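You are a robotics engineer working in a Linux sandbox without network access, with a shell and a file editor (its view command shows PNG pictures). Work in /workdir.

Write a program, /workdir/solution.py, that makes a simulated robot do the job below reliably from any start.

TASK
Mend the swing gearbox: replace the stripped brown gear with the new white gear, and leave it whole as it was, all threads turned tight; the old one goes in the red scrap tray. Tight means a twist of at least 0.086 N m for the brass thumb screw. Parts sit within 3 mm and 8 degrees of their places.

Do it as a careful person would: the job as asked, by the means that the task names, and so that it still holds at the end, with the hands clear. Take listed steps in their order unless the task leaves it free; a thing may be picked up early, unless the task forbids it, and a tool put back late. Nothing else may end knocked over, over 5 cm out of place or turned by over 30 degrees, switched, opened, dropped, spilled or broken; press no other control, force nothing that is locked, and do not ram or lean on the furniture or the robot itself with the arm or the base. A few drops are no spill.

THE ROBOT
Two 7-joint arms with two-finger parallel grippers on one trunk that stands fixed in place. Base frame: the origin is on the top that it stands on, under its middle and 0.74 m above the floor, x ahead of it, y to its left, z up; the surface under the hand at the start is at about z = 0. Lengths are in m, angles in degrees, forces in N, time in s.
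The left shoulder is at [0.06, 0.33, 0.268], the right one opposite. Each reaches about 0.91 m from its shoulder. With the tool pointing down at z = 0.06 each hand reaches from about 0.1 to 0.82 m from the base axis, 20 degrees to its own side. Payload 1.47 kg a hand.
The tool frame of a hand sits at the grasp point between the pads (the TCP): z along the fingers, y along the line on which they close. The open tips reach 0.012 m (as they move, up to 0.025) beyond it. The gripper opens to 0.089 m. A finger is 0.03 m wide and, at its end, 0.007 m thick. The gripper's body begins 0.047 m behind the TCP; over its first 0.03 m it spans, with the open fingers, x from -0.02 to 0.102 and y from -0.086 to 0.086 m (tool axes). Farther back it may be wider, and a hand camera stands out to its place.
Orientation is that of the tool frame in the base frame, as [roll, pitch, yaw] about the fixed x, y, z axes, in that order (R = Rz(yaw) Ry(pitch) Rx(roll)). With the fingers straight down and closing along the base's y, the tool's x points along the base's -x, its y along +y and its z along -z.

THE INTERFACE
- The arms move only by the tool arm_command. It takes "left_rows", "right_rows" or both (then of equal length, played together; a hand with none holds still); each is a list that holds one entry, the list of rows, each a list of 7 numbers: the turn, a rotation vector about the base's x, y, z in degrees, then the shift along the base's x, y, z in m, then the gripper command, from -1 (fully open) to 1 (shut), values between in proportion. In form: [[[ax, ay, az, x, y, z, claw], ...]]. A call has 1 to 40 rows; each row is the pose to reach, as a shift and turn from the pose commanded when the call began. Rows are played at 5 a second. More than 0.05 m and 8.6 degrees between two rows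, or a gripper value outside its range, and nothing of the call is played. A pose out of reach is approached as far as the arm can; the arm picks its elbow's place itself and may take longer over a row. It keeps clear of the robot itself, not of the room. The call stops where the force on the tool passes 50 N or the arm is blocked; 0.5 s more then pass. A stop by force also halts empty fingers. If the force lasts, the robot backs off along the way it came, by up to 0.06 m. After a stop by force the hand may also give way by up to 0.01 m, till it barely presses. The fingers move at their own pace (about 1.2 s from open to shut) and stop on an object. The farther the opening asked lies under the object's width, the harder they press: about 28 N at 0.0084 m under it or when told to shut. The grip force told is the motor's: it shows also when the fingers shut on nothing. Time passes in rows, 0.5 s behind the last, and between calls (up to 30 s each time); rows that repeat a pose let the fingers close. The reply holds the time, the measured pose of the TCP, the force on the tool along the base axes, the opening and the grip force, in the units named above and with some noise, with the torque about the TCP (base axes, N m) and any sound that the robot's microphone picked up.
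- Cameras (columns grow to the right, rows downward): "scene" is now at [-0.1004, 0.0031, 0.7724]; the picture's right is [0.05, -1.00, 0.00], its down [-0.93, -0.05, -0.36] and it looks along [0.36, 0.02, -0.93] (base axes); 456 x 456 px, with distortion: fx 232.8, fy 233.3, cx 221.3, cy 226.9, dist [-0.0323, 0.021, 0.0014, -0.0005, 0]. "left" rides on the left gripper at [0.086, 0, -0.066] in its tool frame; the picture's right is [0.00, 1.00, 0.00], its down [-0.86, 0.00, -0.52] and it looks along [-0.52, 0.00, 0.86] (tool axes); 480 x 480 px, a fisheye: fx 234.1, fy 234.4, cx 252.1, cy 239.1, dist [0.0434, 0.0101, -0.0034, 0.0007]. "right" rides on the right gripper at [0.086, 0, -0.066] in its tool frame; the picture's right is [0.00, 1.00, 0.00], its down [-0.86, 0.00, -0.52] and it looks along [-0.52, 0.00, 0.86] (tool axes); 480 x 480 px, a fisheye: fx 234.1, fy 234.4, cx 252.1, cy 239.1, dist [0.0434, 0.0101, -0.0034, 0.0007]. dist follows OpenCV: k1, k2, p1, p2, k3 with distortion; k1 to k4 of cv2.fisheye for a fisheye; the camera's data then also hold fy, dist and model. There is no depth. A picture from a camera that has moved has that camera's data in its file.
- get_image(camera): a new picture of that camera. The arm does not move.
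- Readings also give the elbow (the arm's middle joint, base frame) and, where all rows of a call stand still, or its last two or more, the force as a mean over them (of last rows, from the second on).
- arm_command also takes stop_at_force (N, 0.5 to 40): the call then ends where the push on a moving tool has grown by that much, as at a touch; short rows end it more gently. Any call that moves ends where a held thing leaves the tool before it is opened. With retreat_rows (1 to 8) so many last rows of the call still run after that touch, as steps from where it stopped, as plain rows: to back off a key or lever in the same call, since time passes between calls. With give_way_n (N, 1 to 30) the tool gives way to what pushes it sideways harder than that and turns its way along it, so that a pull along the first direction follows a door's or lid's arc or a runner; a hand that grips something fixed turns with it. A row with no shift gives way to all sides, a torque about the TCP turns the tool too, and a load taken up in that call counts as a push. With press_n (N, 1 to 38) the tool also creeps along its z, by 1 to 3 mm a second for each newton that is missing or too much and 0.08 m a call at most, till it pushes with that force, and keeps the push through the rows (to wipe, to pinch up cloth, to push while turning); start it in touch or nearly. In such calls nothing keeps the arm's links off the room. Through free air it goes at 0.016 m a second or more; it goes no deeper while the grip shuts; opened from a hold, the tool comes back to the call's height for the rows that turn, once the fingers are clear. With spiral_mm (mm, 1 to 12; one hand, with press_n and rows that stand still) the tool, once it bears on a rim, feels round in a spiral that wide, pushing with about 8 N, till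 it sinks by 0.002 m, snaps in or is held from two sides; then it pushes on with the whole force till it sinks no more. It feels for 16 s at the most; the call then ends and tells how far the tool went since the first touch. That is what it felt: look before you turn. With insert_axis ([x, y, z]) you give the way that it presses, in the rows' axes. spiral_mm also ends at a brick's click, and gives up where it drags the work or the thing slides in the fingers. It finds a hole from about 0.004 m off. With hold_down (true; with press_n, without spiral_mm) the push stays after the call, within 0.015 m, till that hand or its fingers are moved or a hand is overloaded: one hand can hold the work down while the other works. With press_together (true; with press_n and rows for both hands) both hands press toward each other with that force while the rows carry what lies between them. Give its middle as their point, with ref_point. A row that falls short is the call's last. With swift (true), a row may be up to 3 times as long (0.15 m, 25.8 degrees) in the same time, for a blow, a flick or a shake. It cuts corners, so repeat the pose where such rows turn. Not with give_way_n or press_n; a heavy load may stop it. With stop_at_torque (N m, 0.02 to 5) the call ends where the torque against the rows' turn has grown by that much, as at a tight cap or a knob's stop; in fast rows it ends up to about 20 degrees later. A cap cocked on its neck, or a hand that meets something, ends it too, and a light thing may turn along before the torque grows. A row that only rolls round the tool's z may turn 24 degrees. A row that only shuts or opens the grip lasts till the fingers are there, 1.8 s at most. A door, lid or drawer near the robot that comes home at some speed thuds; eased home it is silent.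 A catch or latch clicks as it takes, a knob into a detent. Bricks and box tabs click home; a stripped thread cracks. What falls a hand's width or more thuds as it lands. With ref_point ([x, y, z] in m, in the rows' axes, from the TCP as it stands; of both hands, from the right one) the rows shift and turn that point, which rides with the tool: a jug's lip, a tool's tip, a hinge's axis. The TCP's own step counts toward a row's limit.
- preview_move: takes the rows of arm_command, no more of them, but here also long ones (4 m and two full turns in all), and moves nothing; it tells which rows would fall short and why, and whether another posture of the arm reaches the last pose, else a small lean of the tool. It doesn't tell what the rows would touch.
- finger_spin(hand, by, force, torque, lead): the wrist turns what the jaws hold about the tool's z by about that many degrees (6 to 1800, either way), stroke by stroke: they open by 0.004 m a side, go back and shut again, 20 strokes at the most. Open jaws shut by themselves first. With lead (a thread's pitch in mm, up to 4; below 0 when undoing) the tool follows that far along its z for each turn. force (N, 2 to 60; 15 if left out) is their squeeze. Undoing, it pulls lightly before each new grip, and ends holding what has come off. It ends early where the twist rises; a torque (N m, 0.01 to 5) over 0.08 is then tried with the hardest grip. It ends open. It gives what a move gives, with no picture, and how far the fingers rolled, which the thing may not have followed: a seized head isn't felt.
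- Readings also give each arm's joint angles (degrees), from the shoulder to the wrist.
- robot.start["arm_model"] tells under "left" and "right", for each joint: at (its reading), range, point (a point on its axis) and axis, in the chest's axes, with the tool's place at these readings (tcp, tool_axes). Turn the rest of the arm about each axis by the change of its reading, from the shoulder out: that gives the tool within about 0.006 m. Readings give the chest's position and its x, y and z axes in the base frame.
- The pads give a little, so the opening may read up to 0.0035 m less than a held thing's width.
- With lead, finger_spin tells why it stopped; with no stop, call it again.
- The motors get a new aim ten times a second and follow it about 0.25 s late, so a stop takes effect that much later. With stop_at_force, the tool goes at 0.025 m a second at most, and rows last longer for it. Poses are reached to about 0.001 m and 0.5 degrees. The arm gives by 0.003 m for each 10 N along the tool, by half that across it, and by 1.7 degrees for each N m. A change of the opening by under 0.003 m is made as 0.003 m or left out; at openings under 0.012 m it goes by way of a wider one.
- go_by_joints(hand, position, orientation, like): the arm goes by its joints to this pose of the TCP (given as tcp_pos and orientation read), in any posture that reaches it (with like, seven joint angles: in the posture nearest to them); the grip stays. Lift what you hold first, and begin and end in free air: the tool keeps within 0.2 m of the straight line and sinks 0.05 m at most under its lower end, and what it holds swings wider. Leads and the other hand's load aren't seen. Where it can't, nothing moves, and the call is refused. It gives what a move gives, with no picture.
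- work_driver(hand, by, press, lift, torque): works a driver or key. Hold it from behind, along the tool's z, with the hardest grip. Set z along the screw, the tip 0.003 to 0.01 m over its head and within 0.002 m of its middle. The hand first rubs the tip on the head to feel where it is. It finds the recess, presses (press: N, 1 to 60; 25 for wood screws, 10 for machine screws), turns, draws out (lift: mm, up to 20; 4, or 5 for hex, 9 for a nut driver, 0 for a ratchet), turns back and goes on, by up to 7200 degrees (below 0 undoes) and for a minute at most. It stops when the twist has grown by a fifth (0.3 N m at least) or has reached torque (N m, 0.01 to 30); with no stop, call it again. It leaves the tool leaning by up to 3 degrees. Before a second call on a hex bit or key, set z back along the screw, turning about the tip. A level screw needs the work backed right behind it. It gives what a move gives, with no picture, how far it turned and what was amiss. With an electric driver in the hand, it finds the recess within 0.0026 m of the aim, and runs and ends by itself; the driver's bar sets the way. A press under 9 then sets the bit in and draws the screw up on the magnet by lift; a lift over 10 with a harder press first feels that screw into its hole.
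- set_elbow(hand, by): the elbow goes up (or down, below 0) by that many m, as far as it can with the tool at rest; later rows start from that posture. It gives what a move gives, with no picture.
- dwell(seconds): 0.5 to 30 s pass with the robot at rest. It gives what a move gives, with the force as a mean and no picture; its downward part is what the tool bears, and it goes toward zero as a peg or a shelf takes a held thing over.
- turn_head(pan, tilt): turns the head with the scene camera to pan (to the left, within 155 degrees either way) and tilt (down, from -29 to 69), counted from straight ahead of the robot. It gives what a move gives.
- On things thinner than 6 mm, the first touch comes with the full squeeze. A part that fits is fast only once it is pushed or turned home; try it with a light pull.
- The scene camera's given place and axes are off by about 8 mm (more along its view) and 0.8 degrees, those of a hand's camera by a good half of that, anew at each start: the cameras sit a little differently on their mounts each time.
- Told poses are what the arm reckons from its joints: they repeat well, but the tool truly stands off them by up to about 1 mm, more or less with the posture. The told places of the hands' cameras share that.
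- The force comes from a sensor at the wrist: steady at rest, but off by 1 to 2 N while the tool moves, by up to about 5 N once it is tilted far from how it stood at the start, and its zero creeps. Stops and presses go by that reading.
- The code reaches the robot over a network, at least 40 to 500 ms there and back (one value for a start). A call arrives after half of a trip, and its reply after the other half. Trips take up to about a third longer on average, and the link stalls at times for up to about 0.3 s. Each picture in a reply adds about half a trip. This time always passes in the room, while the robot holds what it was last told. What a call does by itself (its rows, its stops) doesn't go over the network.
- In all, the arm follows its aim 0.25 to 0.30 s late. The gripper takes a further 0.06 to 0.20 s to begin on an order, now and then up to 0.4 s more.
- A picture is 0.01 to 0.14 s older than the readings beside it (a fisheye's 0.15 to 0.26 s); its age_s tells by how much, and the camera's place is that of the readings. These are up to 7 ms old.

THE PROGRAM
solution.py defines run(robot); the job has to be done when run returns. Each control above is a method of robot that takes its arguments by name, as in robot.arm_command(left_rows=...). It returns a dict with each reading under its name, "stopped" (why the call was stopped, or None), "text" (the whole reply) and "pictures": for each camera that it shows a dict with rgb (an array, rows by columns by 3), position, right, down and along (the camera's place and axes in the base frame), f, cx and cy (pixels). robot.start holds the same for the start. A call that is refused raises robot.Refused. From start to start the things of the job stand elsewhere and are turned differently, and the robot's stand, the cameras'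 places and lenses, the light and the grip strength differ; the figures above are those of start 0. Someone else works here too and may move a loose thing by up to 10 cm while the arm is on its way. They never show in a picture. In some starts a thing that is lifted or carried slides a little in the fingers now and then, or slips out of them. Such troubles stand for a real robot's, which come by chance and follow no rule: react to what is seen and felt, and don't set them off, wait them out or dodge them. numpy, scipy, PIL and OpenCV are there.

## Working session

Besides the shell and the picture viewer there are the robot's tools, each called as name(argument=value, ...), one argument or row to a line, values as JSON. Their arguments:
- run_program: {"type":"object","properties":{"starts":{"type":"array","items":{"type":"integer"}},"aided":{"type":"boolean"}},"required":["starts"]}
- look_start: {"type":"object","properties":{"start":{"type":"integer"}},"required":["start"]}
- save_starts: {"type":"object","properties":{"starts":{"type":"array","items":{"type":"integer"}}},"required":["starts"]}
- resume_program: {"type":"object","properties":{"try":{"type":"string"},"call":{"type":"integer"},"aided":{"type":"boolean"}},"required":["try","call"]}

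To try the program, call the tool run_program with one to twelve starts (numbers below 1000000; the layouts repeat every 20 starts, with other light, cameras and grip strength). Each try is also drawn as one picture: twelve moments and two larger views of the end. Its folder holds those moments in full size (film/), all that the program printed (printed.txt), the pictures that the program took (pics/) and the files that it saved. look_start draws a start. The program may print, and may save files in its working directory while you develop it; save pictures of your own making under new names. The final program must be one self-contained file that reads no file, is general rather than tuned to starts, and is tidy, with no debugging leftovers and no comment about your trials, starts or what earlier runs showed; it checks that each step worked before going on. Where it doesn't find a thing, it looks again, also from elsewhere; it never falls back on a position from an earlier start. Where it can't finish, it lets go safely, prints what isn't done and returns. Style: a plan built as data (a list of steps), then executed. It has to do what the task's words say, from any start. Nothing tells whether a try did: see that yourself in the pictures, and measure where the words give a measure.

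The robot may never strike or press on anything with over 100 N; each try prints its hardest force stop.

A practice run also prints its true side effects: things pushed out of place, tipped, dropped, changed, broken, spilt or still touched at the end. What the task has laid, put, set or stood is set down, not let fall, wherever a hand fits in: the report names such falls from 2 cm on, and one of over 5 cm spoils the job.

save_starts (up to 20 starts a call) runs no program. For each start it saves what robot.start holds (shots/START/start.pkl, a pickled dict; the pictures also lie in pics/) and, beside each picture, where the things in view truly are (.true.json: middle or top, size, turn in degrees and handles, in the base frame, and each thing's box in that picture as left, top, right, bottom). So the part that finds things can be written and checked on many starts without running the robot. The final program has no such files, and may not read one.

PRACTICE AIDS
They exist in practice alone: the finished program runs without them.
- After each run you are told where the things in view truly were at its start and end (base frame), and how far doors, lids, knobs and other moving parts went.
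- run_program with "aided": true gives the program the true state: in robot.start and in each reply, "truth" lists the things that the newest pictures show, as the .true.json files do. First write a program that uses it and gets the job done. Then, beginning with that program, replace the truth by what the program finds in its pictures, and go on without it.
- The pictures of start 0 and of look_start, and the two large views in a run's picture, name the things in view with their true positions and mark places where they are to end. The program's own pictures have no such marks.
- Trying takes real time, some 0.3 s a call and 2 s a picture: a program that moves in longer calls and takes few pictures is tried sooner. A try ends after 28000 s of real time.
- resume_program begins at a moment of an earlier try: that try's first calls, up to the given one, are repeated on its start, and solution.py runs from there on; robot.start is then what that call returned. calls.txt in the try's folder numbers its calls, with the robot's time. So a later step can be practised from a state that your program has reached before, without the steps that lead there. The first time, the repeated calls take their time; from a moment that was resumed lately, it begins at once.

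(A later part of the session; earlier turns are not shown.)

```bash
cd /workdir; awk '/Done: fit the white/{f=1} /Done: put the cover/{f=0} f' runs/031_start50/trace.txt | cut -c1-215 | tail -32; echo; awk '/Done: put the brown/{f=1} /Done: fit the white/{f=0} f' runs/031_start53/trace.txt | grep -v "arm_command\|look$\|preview FAILS" | cut -c1-200; grep -c "preview FAILS" runs/031_start53/trace.txt
```

```text
   [268] look
  update (1.0s) ('cover', [0.6, 0.0, 30.3], 'lean', 0.1, -0.2, 'ERR [-0.0, 1.4, 0.6] true yaw -90.0 tilt 5')
  choose_place (0.0s) ('seat', ([323.0, -120.0, 102.3], [-89.3, 0.0]))
   [270] t466.8 arm_command n2  p[323.4, -119.6, 142.5] o[-180.0, -0.4, 90.8] F[0.3, -0.2, -0.5] Tz0.01 w0.0231 
   [271] t467.6 arm_command n1  p[323.6, -119.6, 142.5] o[180.0, 0.1, 90.7] F[0.5, 0.0, -0.3] Tz0.0 w0.0231 
   [272] t468.4 arm_command n1  p[322.6, -120.6, 142.7] o[-179.9, 0.1, 90.7] F[0.5, -0.1, -0.3] Tz0.01 w0.0231 
   [273] t469.2 arm_command n1  p[322.5, -119.6, 142.3] o[-179.9, 0.1, 90.7] F[0.4, -0.1, -0.3] Tz0.0 w0.0231 
   [274] t470.0 arm_command n1  p[322.5, -119.6, 142.3] o[-179.9, 0.1, 90.7] F[0.4, 0.0, -0.3] Tz0.01 w0.0231 
   [275] t473.3 arm_command n20 {'stop_at_force': 3} p[323.3, -120.0, 120.1] o[-179.9, 0.1, 90.7] F[0.1, 0.1, 0.0] Tz0.0 w0.0231 stopped in row 14 (right hand): the force on the tool changed by as much as was asked;
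   [276] t474.4 arm_command n20 {'stop_at_force': 3} p[323.5, -119.8, 120.2] o[-179.9, -0.1, 90.8] F[0.0, -0.3, 0.4] Tz0.0 w0.0231 stopped in row 3 (right hand): the force on the tool changed by as much as was asked
   [277] t477.9 arm_command n2 {'press_n': 6, 'spiral_mm': 3, 'insert_axis': [0, 0, -1]} p[322.3, -119.4, 112.7] o[-180.0, -0.3, 90.8] F[0.7, -0.2, 0.8] Tz0.0 w0.0231 stopped in row 2 (right hand): it sank and bears
   [278] t478.9 arm_command n10 {'stop_at_force': 3} p[322.3, -119.3, 112.5] o[179.9, -0.1, 90.7] F[0.5, -0.3, -0.1] Tz0.01 w0.0231 stopped in row 2 (right hand): the force on the tool changed by as much as was aske
   [279] t480.0 arm_command n19 {'stop_at_force': 3} p[322.6, -119.0, 112.5] o[179.9, -0.1, 90.7] F[0.4, -0.2, 0.1] Tz0.0 w0.0231 stopped in row 3 (right hand): the force on the tool changed by as much as was asked;
  sink (0.0s) (np.False_, [-0.4, 1.0, 10.2])
== The cover didn't go down into its place. Trying again.
   [280] t482.6 arm_command n10  p[322.1, -119.0, 150.6] o[179.9, 0.4, 90.7] F[0.4, 0.1, -0.2] Tz-0.01 w0.0231 
  choose_place (0.0s) ('seat', ([323.0, -120.0, 102.3], [-89.3, 0.0]))
   [282] t483.5 arm_command n1  p[323.3, -120.2, 151.9] o[179.9, 0.4, 90.7] F[0.4, 0.1, -0.4] Tz0.0 w0.0231 
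   [283] look
  update (0.9s) ('cover', [0.6, 0.0, 29.4], 'lean', 0.4, 0.4, 'ERR [-0.2, 0.7, 2.2] true yaw -89.0 tilt 4')
  choose_place (0.0s) ('seat', ([323.0, -120.0, 101.4], [-89.4, 0.0]))
   [285] t485.5 arm_command n2  p[322.7, -120.0, 141.2] o[-179.6, -0.1, 90.7] F[0.3, 0.1, -0.3] Tz0.0 w0.0231 
   [286] t490.3 arm_command n20 {'stop_at_force': 3} p[322.9, -119.5, 105.7] o[-180.0, 0.0, 90.8] F[0.1, 0.6, 0.5] Tz0.0 w0.0231 stopped in row 20 (right hand): the force on the tool changed by as much as was asked;
   [287] t491.6 arm_command n13 {'stop_at_force': 3} p[323.0, -119.5, 105.4] o[-180.0, 0.0, 90.7] F[0.1, 0.3, 0.5] Tz0.0 w0.0231 stopped in row 4 (right hand): the force on the tool changed by as much as was asked; 
   [288] t499.2 arm_command n2 {'press_n': 6, 'spiral_mm': 3, 'insert_axis': [0, 0, -1]} p[322.9, -120.1, 101.8] o[179.9, -0.1, 90.6] F[0.1, 0.0, 0.3] Tz0.0 w0.0231 stopped in row 2 (right hand): it sank and bears a
   [289] t500.3 arm_command n5 {'stop_at_force': 3} p[323.1, -120.0, 101.8] o[179.9, -0.1, 90.7] F[0.2, -0.3, 0.4] Tz0.01 w0.0231 stopped in row 3 (right hand): the force on the tool changed by as much as was asked;
   [290] t501.4 arm_command n9 {'stop_at_force': 3} p[323.3, -119.8, 101.8] o[179.9, -0.1, 90.6] F[0.2, -0.3, 0.4] Tz0.01 w0.0231 stopped in row 3 (right hand): the force on the tool changed by as much as was asked;
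  sink (0.0s) (np.True_, [0.3, 0.2, 0.4])
   [291] t502.8 arm_command n2  p[323.3, -119.8, 101.7] o[179.9, -0.1, 90.7] F[0.3, 0.0, 0.2] Tz0.0 w0.0337 
   [292] t504.4 arm_command n5  p[322.8, -120.0, 152.0] o[-179.8, 0.3, 90.6] F[0.4, -0.1, -0.3] Tz-0.01 w0.0337 
   [293] look
  find cover seat merit 2.28 at [323.1, -119.5, 72.0] lean 0 heading 0.8 ERR [-0.7, 0.2, -0.5] true yaw -90.0 tilt 0

== Done: put the brown gear in the scrap tray.
  choose_grip (0.2s) ('white gear', [122.8, -207.1, 41.1], [0.1, -15.0], 0.014, 'seat')
  find white gear loose merit 1.84 at [116.6, -206.5, 0.0] lean 0 heading 0.0 ERR [-0.4, 0.5, 0.0] true yaw -165.0 tilt 0
  choose_grip (29.8s) ('white gear', [125.4, -206.5, 39.9], [0.1, -25.0], 0.014, 'mat')
  memorise (0.0s) ('white gear', [-8.8, 0.0, 39.9], 'seems', [-0.7, 0.1], -0.2, 'ERR [-0.5, 0.5, 0.1] true yaw -165.0 tilt 0')
  choose_place (0.4s) ('mat', ([284.0, -140.9, 39.7], [-89.9, -25.0]))
== Mishap: the white gear slipped out of the fingers.
  find white gear loose merit 1.68 at [329.9, -140.7, 15.1] lean 109 heading -130.5 ERR [-0.1, 1.7, -0.1] true yaw 111.0 tilt 109
   [462] t544.6 set_elbow n0 {'hand': 'right', 'by': 0.19290000000000007} p[200.5, -250.4, 130.0] o[-179.9, 0.2, 90.2] F[-0.6, 0.3, 0.2] Tz0.01 w0.0499 
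  find_fallen (5.5s) ('white gear', 3, 'merit 1.91 at [337.6, -133.2, 10.9] lean 109 az 50 ERR [-0.4, -0.2, -0.1] true yaw 111.0 tilt 109')
  choose_grip (0.8s) ('white gear', [332.7, -139.0, 34.8], [-129.9, 0.0], 0.025, 'handy')
  find white gear fallen merit 2.13 at [329.5, -142.4, 15.1] lean 109 heading -129.9 ERR [-0.6, 0.0, -0.1] true yaw 111.0 tilt 109
  choose_grip (0.8s) ('white gear', [332.6, -138.8, 34.8], [-129.9, 0.0], 0.025, 'handy')
  memorise (0.0s) ('white gear', [-5.1, -0.0, 20.2], 'seems', [-0.4, -0.1], -128.3, 'ERR [0.4, 0.5, -0.0] true yaw 112.0 tilt 109')
  choose_place (0.1s) ('handy', ([444.0, -129.7, 30.0], [-89.9, -42.0]))
  update (0.5s) ('white gear', [-5.1, -0.0, 20.2], 'lean', 67.2, 89.6, 'ERR [0.3, 0.6, 0.5] true yaw -146.0 tilt 67')
  choose_place (0.1s) ('handy', ([444.0, -129.7, 30.0], [-89.9, -42.0]))
  sink (0.0s) (np.True_, [0.6, -0.2, 0.4])
  find white gear loose merit 1.89 at [444.3, -103.8, 15.1] lean 109 heading -89.7 ERR [0.3, 0.5, -0.1] true yaw 152.0 tilt 109
  find white gear loose merit 1.82 at [444.1, -103.6, 15.1] lean 109 heading -89.4 ERR [-0.1, 0.7, -0.1] true yaw 152.0 tilt 109
  find_fallen (5.4s) ('white gear', 3, 'merit 1.77 at [444.4, -91.8, 10.9] lean 109 az 91 ERR [0.4, 0.2, -0.1] true yaw 152.0 tilt 109')
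  choose_grip (0.5s) ('white gear', [444.3, -83.9, 29.0], [-269.4, -58.0], 0.025, 'mat')
  find white gear fallen merit 2.32 at [444.0, -104.5, 15.1] lean 109 heading -89.4 ERR [-0.2, -0.2, -0.1] true yaw 152.0 tilt 109
  choose_grip (0.5s) ('white gear', [443.8, -84.3, 29.0], [-269.4, -58.0], 0.025, 'mat')
  memorise (0.0s) ('white gear', [-1.9, 0.0, 25.1], 'seems', [-0.4, 0.0], -88.9, 'ERR [-0.3, -0.2, -0.1] true yaw 152.0 tilt 109')
  choose_place (0.2s) ('mat', ([444.0, -89.0, 29.4], [-89.9, 31.0]))
== Mishap: the white gear slipped out of the fingers.
  find white gear loose merit 1.75 at [387.2, -101.8, 0.0] lean 0 heading 0.0 ERR [0.2, 0.2, 0.0] true yaw 130.0 tilt 0
  find_fallen (5.3s) ('white gear', 3, 'merit 1.81 at [387.2, -102.2, 13.0] lean 0 az 1 ERR [0.2, -0.2, 0.0] true yaw 130.0 tilt 0')
  choose_grip (0.1s) ('white gear', [387.2, -102.2, 41.8], [-89.9, 0.0], 0.014, 'seat')
  find white gear fallen merit 2.17 at [386.9, -101.8, 0.0] lean 0 heading 0.7 ERR [-0.1, 0.2, 0.0] true yaw 130.0 tilt 0
  choose_grip (0.0s) ('white gear', [386.9, -101.8, 41.8], [-89.9, 0.0], 0.014, 'seat')
  memorise (0.0s) ('white gear', [-0.2, 0.0, 42.3], 'seems', [-0.4, -0.2], 0.7, 'ERR [-0.1, 0.4, 0.1] true yaw 130.0 tilt 0')
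  choose_place (0.1s) ('seat', ([322.7, -19.3, 98.3], [-89.9, 0.0]))
  update (0.5s) ('white gear', [-0.2, 0.0, 42.3], 'lean', 0.2, 0.7, 'ERR [-0.4, 1.2, -0.1] true yaw 130.0 tilt 0')
  choose_place (0.0s) ('seat', ([322.7, -19.3, 98.3], [-89.9, 0.0]))
  sink (0.0s) (np.True_, [0.5, 0.1, 0.1])
  find white gear seat merit 2.24 at [322.9, -19.5, 56.0] lean 0 heading 0.1 ERR [-0.1, 0.5, 0.0] true yaw 131.0 tilt 0
220
```

```bash
cd /workdir && cat dev/build.sh && dev/build.sh && wc -l solution.py && awk 'length>120' solution.py | head; python -m pyflakes solution.py 2>&1 | head; grep -n -i -E "trace|debug|start [0-9]|run [0-9]|earlier|trial|truth|open\(|pickle|savefig|imwrite" solution.py | head -30
```

```text
#!/bin/bash
# usage: build.sh [extra dev files...]
cd /workdir; cat src/*.py "$@" > solution.py; python3 -c "import ast;ast.parse(open('/workdir/solution.py').read())"; wc -l solution.py
1869 solution.py
1869 solution.py
python3.13: No module named pyflakes
1378:        def is_open(yaw):
```

```bash
cd /workdir && sed -n 1,420p solution.py
```

```text
"""Mend the swing gearbox: swap the stripped brown gear for the new white one.

The right arm does the job. Its hand camera finds every thing by laying the outline of a
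simple solid model on the edges in the picture. Lengths are in m, angles in degrees and
poses are 4 x 4 matrices in the robot's base frame.
"""
from contextlib import suppress
from dataclasses import dataclass, replace
from functools import cached_property, lru_cache
from itertools import islice, product, takewhile

import cv2
import numpy as np
from scipy import ndimage
from scipy.spatial.transform import Rotation


class Trouble(Exception):
    """A step could not be done."""


class Mishap(Trouble):
    """Something went wrong that another try may put right."""


# ---------------------------------------------------------------------------- poses

def shift(x=0.0, y=0.0, z=0.0):
    pose = np.eye(4)
    pose[:3, 3] = x, y, z
    return pose


def turn(x=0.0, y=0.0, z=0.0):
    """The pose that turns by this rotation vector."""
    pose = np.eye(4)
    pose[:3, :3] = cv2.Rodrigues(np.radians([x, y, z]))[0]
    return pose


def inverse(pose):
    return np.linalg.inv(pose)


def carried(pose, points):
    """Points of a frame, given in the frame that the pose is counted in."""
    return np.asarray(points, float) @ pose[:3, :3].T + pose[:3, 3]


def turn_between(a, b):
    """The rotation vector, about the base's axes, that leads from pose a to pose b."""
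    return Rotation.from_matrix(b[:3, :3] @ a[:3, :3].T).as_rotvec(degrees=True)


def heading(pose):
    """Where the pose's x axis points, seen from above."""
    return float(np.degrees(np.arctan2(pose[1, 0], pose[0, 0])))


def lean(pose):
    """The angle between the pose's z axis and straight up."""
    return float(np.degrees(np.arccos(np.clip(pose[2, 2], -1, 1))))


def azimuth_of(pose):
    """Where the pose's z axis leans to, seen from above."""
    return heading(pose @ turn(y=-90))


def apart(a, b):
    """The distance between two poses, seen from above."""
    return float(np.linalg.norm(a[:2, 3] - b[:2, 3]))


def wrapped(angle):
    return (angle + 180.0) % 360.0 - 180.0


def tool(stance):
    """The tool's pose for a stance (x, y, z, yaw, tilt).

    The fingers point down and the camera rides behind them, facing yaw. A tilt above 0 lowers the camera.
    """
    return shift(*stance[:3]) @ turn(z=stance[3]) @ turn(y=180.0 - stance[4])


def raised(stance, by):
    return stance + np.array([0, 0, by, 0, 0])


def facing(stance, yaw):
    return np.array([*stance[:3], yaw, stance[4]])


def between(a, b, step, angle=7.5):
    """Even steps from stance a, which is left out, to stance b."""
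    count = max(1, int(np.ceil(max(np.linalg.norm((b - a)[:3]) / step, np.linalg.norm((b - a)[3:]) / angle))))
    return [a + (b - a) * (index + 1) / count for index in range(count)]


def ramp(value, low, high):
    return np.clip((value - low) / (high - low), 0, 1)


# ---------------------------------------------------------------------------- solid models

@dataclass
class Cylinder:
    radius: float
    low: float
    high: float
    x: float = 0.0
    y: float = 0.0

    def depth(self, points):
        """How deep the points lie inside; below 0 outside."""
        across = self.radius - np.hypot(points[:, 0] - self.x, points[:, 1] - self.y)
        return np.minimum(across, np.minimum(points[:, 2] - self.low, self.high - points[:, 2]))

    def entry(self, eye, rays, trim):
        """How far along each ray it is met; infinite where it is missed."""
        offset = eye[:2] - (self.x, self.y)
        square = rays[:, 0] ** 2 + rays[:, 1] ** 2 + 1e-12
        middle = -(rays[:, :2] @ offset) / square
        half = middle ** 2 - (offset @ offset - (self.radius - trim) ** 2) / square
        ends = (np.array([[self.low + trim], [self.high - trim]]) - eye[2]) / (rays[:, 2] + 1e-12)
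        first = np.maximum(middle - np.sqrt(np.abs(half)), ends.min(0))
        last = np.minimum(middle + np.sqrt(np.abs(half)), ends.max(0))
        return np.where((half > 0) & (first < last) & (last > 0), first, np.inf)

    def edges(self):
        return [circle(self.radius, z, self.x, self.y) for z in (self.low, self.high)]

    def flanks(self, eye):
        """The two lines along which its side turns out of sight."""
        offset = eye[:2] - (self.x, self.y)
        reach = np.linalg.norm(offset)
        if reach <= self.radius:
            return []
        angles = np.arctan2(offset[1], offset[0]) + np.arccos(self.radius / reach) * np.array([-1, 1])
        feet = np.c_[self.x + self.radius * np.cos(angles), self.y + self.radius * np.sin(angles)]
        return [line([*foot, self.low], [*foot, self.high]) for foot in feet]


@dataclass
class Box:
    low: tuple
    high: tuple

    def depth(self, points):
        return np.minimum(points - self.low, self.high - points).min(1)

    def entry(self, eye, rays, trim):
        ends = (np.array([np.add(self.low, trim), np.subtract(self.high, trim)]) - eye)[:, None] / (rays + 1e-12)
        first, last = ends.min(0).max(1), ends.max(0).min(1)
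        return np.where((first < last) & (last > 0), first, np.inf)

    def edges(self):
        corners = np.array([[x, y, z] for x, y, z in np.ndindex(2, 2, 2)])
        places = np.where(corners, self.high, self.low)
        return [line(places[i], places[j]) for i in range(8) for j in range(i)
                if np.abs(corners[i] - corners[j]).sum() == 1]

    def flanks(self, eye):
        return []


def circle(radius, z, x=0.0, y=0.0):
    """Points on a level circle, each followed by the circle's direction there."""
    angles = np.linspace(0, 2 * np.pi, int(np.clip(radius * 4000, 14, 48)), endpoint=False)
    cos, sin, flat = np.cos(angles), np.sin(angles), np.zeros_like(angles)
    return np.c_[x + radius * cos, y + radius * sin, z + flat, -sin, cos, flat]


def line(a, b):
    """Points on a line, each followed by its direction."""
    way = np.subtract(b, a)
    length = np.linalg.norm(way)
    count = int(length / 0.002)
    shares = (np.arange(count)[:, None] + 0.5) / max(count, 1)
    return np.c_[a + shares * way, np.tile(way / length, (count, 1))]


class Shape:
    """A body made of cylinders and boxes, with the rims of its holes as marks."""

    def __init__(self, solids, marks=()):
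        self.solids = solids
        edges = [self._outer(edge, solid) for solid in solids for edge in solid.edges()]
        self.edges = np.vstack([*edges, *marks])

    def _outer(self, edge, owner):
        for solid in self.solids:
            if solid is not owner:
                edge = edge[solid.depth(edge[:, :3]) < -1e-4]
        return edge

    def outline(self, eye):
        """All lines that may show as edges from the eye, hidden or not."""
        return np.vstack([self.edges, *(flank for solid in self.solids for flank in solid.flanks(eye))])

    def entry(self, pose, rays, trim=0.0):
        """How far along rays from the origin the body at this pose is met."""
        eye, rays = inverse(pose)[:3, 3], rays @ pose[:3, :3]
        return np.min([solid.entry(eye, rays, trim) for solid in self.solids], axis=0)

    def depth(self, pose, points):
        """How deep the points lie inside the body at this pose; below 0 outside."""
        points = carried(inverse(pose), points)
        return np.max([solid.depth(points) for solid in self.solids], axis=0)

    def points(self, pose):
        return carried(pose, self.edges[:, :3])


def gap_between(a, b):
    """The room between two bodies, each a shape with its pose; below 0 where they overlap."""
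    return -max(a[0].depth(a[1], b[0].points(b[1])).max(), b[0].depth(b[1], a[0].points(a[1])).max())


# ---------------------------------------------------------------------------- the hand and the things

WIDEST = 0.089
SHOULDER = np.array([0.06, -0.33, 0.268])
OWN_BODY = Shape([Cylinder(0.06, 0, 0.32, *SHOULDER[:2]), Cylinder(0.045, 0, 0.5)])


def tip_reach(opening):
    """How far the fingertips stand beyond the TCP at this opening."""
    return float(np.interp(opening, [0, 0.012, 0.026, 0.035, 0.05, WIDEST],
                           [0.0245, 0.0253, 0.0253, 0.0246, 0.023, 0.0124]))


@lru_cache(maxsize=None)
def _hand_shape(opening, whole):
    tip, gap = tip_reach(opening), opening / 2
    solids = [Box((-0.02, -0.06, -0.09), (0.032, 0.06, -0.043))]
    for inner, outer, end in ((0, 0.0075, tip), (0.004, 0.02, tip - 0.02), (0.004, 0.044, tip - 0.042)):
        solids += [Box((-0.015, gap + inner, -0.06), (0.015, gap + outer, end)),
                   Box((-0.015, -gap - outer, -0.06), (0.015, -gap - inner, end))]
    if whole:
        solids += [Box((0, -0.028, -0.11), (0.102, 0.028, -0.047)),
                   Cylinder(0.056, -0.17, -0.077), Cylinder(0.06, -0.26, -0.17)]
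    return Shape(solids)


def hand_shape(opening, whole=False):
    """The hand in the tool frame: the whole of it, or only what its own camera sees."""
    return _hand_shape(round(opening, 3), whole)


@dataclass
class Hold:
    """A round section of a part for the pads: its middle on the axis, its width, and how far the tips reach past."""
    height: float
    width: float
    depth: float

    @property
    def opening(self):
        return self.width + 0.01


@dataclass
class Kind:
    """What a thing is like. Its frame stands at the foot of its axis, z up."""
    shape: Shape
    colour: str
    height: float
    radius: float
    rests: tuple = (0,)        # the leans at which it stays lying
    holds: tuple = ()          # the first is the one for fitting it
    round: bool = True
    rights_itself: float = 0   # let go at up to this lean, it comes to stand
    stand: str = "mat"         # where it stands safely

    def resting(self, lean_angle, azimuth=0.0):
        """Its pose on the ground, with the middle of its axis over the origin and its top leaning to azimuth."""
        pose = turn(z=azimuth) @ turn(y=lean_angle) @ shift(z=-self.height / 2)
        lift = self.height / 2 if lean_angle % 180 == 0 else -self.shape.points(pose)[:, 2].min()
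        return shift(z=lift) @ pose

    def resting_poses(self, step):
        """For each lean at which it rests, its poses on the ground this many degrees apart."""
        def azimuths(angle):
            return [0] if self.round and angle % 180 == 0 else range(0, 360, step)
        return [[self.resting(angle, azimuth) for azimuth in azimuths(angle)] for angle in self.rests]

    def middle(self, pose):
        return carried(pose, [0, 0, self.height / 2])


def gear_kind(colour, hub):
    shape = Shape([Cylinder(0.0127, 0.0002, 0.0096), Cylinder(hub / 2, 0.0096, 0.026)],
                  [circle(0.0034, 0.026), circle(0.0034, 0.0002)])
    return Kind(shape, colour, 0.026, 0.014, (0, 90, 109, 180), (Hold(0.021, hub, 0.0045), Hold(0.005, 0.025, 0.004)),
                rights_itself=25)


EAR = 0.04           # from the shaft to each screw
PITCH = 0.0008
THREAD_TURNS = 5.6
BLOCK_HOLE = 0.022   # from the screw block's middle to each hole

NEW_GEAR = gear_kind("pale", 0.014)
OLD_GEAR = gear_kind("brown", 0.0133)
KNOB = Kind(Shape([Cylinder(0.0098, 0.0012, 0.0196)], [circle(0.0034, 0.0012)]),
            "dark", 0.02, 0.012, (0, 90, 180), (Hold(0.01, 0.0198, 0.008),), rights_itself=20)
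SCREW = Kind(Shape([Cylinder(0.002, 0.001, 0.0082), Cylinder(0.0049, 0.0082, 0.0164),
                    Cylinder(0.0087, 0.0164, 0.0278)]),
             "brass", 0.028, 0.012, (0, 67, 90, 180), (Hold(0.022, 0.018, 0.0055), Hold(0.019, 0.018, 0.003)),
             stand="block")
COVER = Kind(Shape([Box((-0.028, -0.0503, 0), (0.028, 0.0237, 0.003)),
                    Box((-0.0482, -0.009, 0), (0.0482, 0.009, 0.003)), Cylinder(0.012, 0.003, 0.017)],
                   [circle(0.0033, 0.017), circle(0.0026, 0.003, -EAR), circle(0.0026, 0.003, EAR)]),
             "pale", 0.017, 0.045, holds=(Hold(0.01, 0.0235, 0.0053),), round=False)
BLOCK = Kind(Shape([Box((-0.04, -0.02, 0), (0.04, 0.02, 0.018))],
                   [circle(0.0027, 0.018, -BLOCK_HOLE), circle(0.0027, 0.018, BLOCK_HOLE)]),
             "wood", 0.018, 0.035, round=False)
TRAY = Kind(Shape([Box((-0.05, -0.04, 0), (0.05, 0.04, 0.024))]), "red", 0.024, 0.05, round=False)
TRAY_WALLS = Shape([Box((-0.05, -0.04, 0), (0.05, 0.04, 0.004)),
                    Box((-0.05, -0.04, 0), (-0.046, 0.04, 0.024)), Box((0.046, -0.04, 0), (0.05, 0.04, 0.024)),
                    Box((-0.05, -0.04, 0), (0.05, -0.036, 0.024)), Box((-0.05, 0.036, 0), (0.05, 0.04, 0.024))])

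# The gearbox's frame stands on the bench under the long shaft, x along the screws, y toward the motor.
STAND = Shape([Box((-0.045, -0.0448, 0), (0.0797, 0.1053, 0.022)),       # board
               Box((-0.0216, 0.055, 0.022), (0.0586, 0.069, 0.1006))])   # the motor's band
WORKS = Shape([Box((-0.028, -0.05, 0.022), (0.028, 0.024, 0.055)),       # case
               Cylinder(0.003, 0.055, 0.106),                            # long shaft
               Box((-0.028, -0.05, 0.055), (0.028, -0.047, 0.0715)),     # walls
               Box((-0.028, 0.021, 0.055), (0.028, 0.024, 0.0715)),
               Box((-0.028, -0.05, 0.055), (-0.025, 0.024, 0.0715)),
               Box((0.025, -0.05, 0.055), (0.028, 0.024, 0.0715)),
               Box((-0.048, -0.008, 0.055), (-0.025, 0.008, 0.0715)),    # threaded ears
               Box((0.025, -0.008, 0.055), (0.048, 0.008, 0.0715)),
               Box((-0.004, 0.025, 0.022), (0.041, 0.036, 0.082)),       # motor
               Box((-0.014, 0.036, 0.022), (0.051, 0.098, 0.094)),
               Box((0.015, 0.098, 0.057), (0.022, 0.16, 0.065))])
FIXING_TABS = Shape([Box((0.007, -0.066, 0), (0.028, 0.126, 0.005))])
SHAFT_TOP = 0.106
COVER_TOP = 0.075


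@dataclass(eq=False)
class Thing:
    name: str
    kind: Kind
    seat: np.ndarray = None    # its place in the gearbox's frame
    rise: float = 0.0          # how far above that it stands till it is pressed or screwed home
    pose: np.ndarray = None    # where it was last known to be
    nest: str = "loose"        # "seat", "block", "hand", "loose", or "fallen": loose and measured from all sides
    firm: bool = False         # pressed on or screwed in
    doubted: bool = False      # it fell, or a grip on it failed, since it was last measured
    missed_at: tuple = ()      # where a close look didn't show it
    blocked: tuple = ()        # the stances that the fingers couldn't get down to since it was last held

    @property
    def is_plain(self):
        """Whether one view is enough to tell how it stands."""
        stands = self.kind is not SCREW and lean(self.pose) < 1 and self.pose[2, 3] < 0.005
        return self.nest == "seat" or not self.doubted and (self.nest != "loose" or stands)

    @property
    def body(self):
        return (TRAY_WALLS if self.kind is TRAY else self.kind.shape), self.pose


# ---------------------------------------------------------------------------- pictures

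CELL = 0.002
CORNER = np.array([0.0, -0.64])
GRID = CORNER + CELL * np.stack(np.meshgrid(np.arange(360), np.arange(560), indexing="ij"), axis=-1)
GRID_HEIGHT = 0.01


def cells(points):
    """The index of the bench's grid under each point."""
    index = np.rint((np.asarray(points)[..., :2] - CORNER) / CELL).astype(int)
    return tuple(np.moveaxis(np.clip(index, 0, np.subtract(GRID.shape[:2], 1)), -1, 0))


def level(xy, z):
    return np.concatenate([xy, np.full((*xy.shape[:-1], 1), z)], axis=-1)


def camera_pose(picture):
    pose = shift(*picture["position"])
    pose[:3, :3] = Rotation.from_matrix(np.c_[picture["right"], picture["down"], picture["along"]]).as_matrix()
    return pose


def sample(image, pixels):
    pixels = pixels.astype(np.float32)
    return cv2.remap(image, pixels[..., 0], pixels[..., 1], cv2.INTER_LINEAR)


class View:
    """A picture of the hand's fisheye camera.

    The mount is where the camera is meant to sit on the tool; the error is how far it sits off that.
    """

    def __init__(self, picture, opening, mount, error):
        self.rgb = cv2.GaussianBlur(picture["rgb"].astype(np.float32), (0, 0), 0.7)
        self.focal = np.array([picture["f"], picture["fy"]])
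        self.centre = np.array([picture["cx"], picture["cy"]])
        self.lens = np.asarray(picture["dist"], float)
        self.told = camera_pose(picture)
        self.tool = self.told @ inverse(mount)
        self.hand = hand_shape(opening)
        self.correct(error)

    def correct(self, error):
        self.camera = self.told @ error
        self.to_camera = inverse(self.camera)

    def _bent(self, angle):
        return angle * np.polyval([*self.lens[::-1], 1.0], angle ** 2)

    def pixels(self, points):
```

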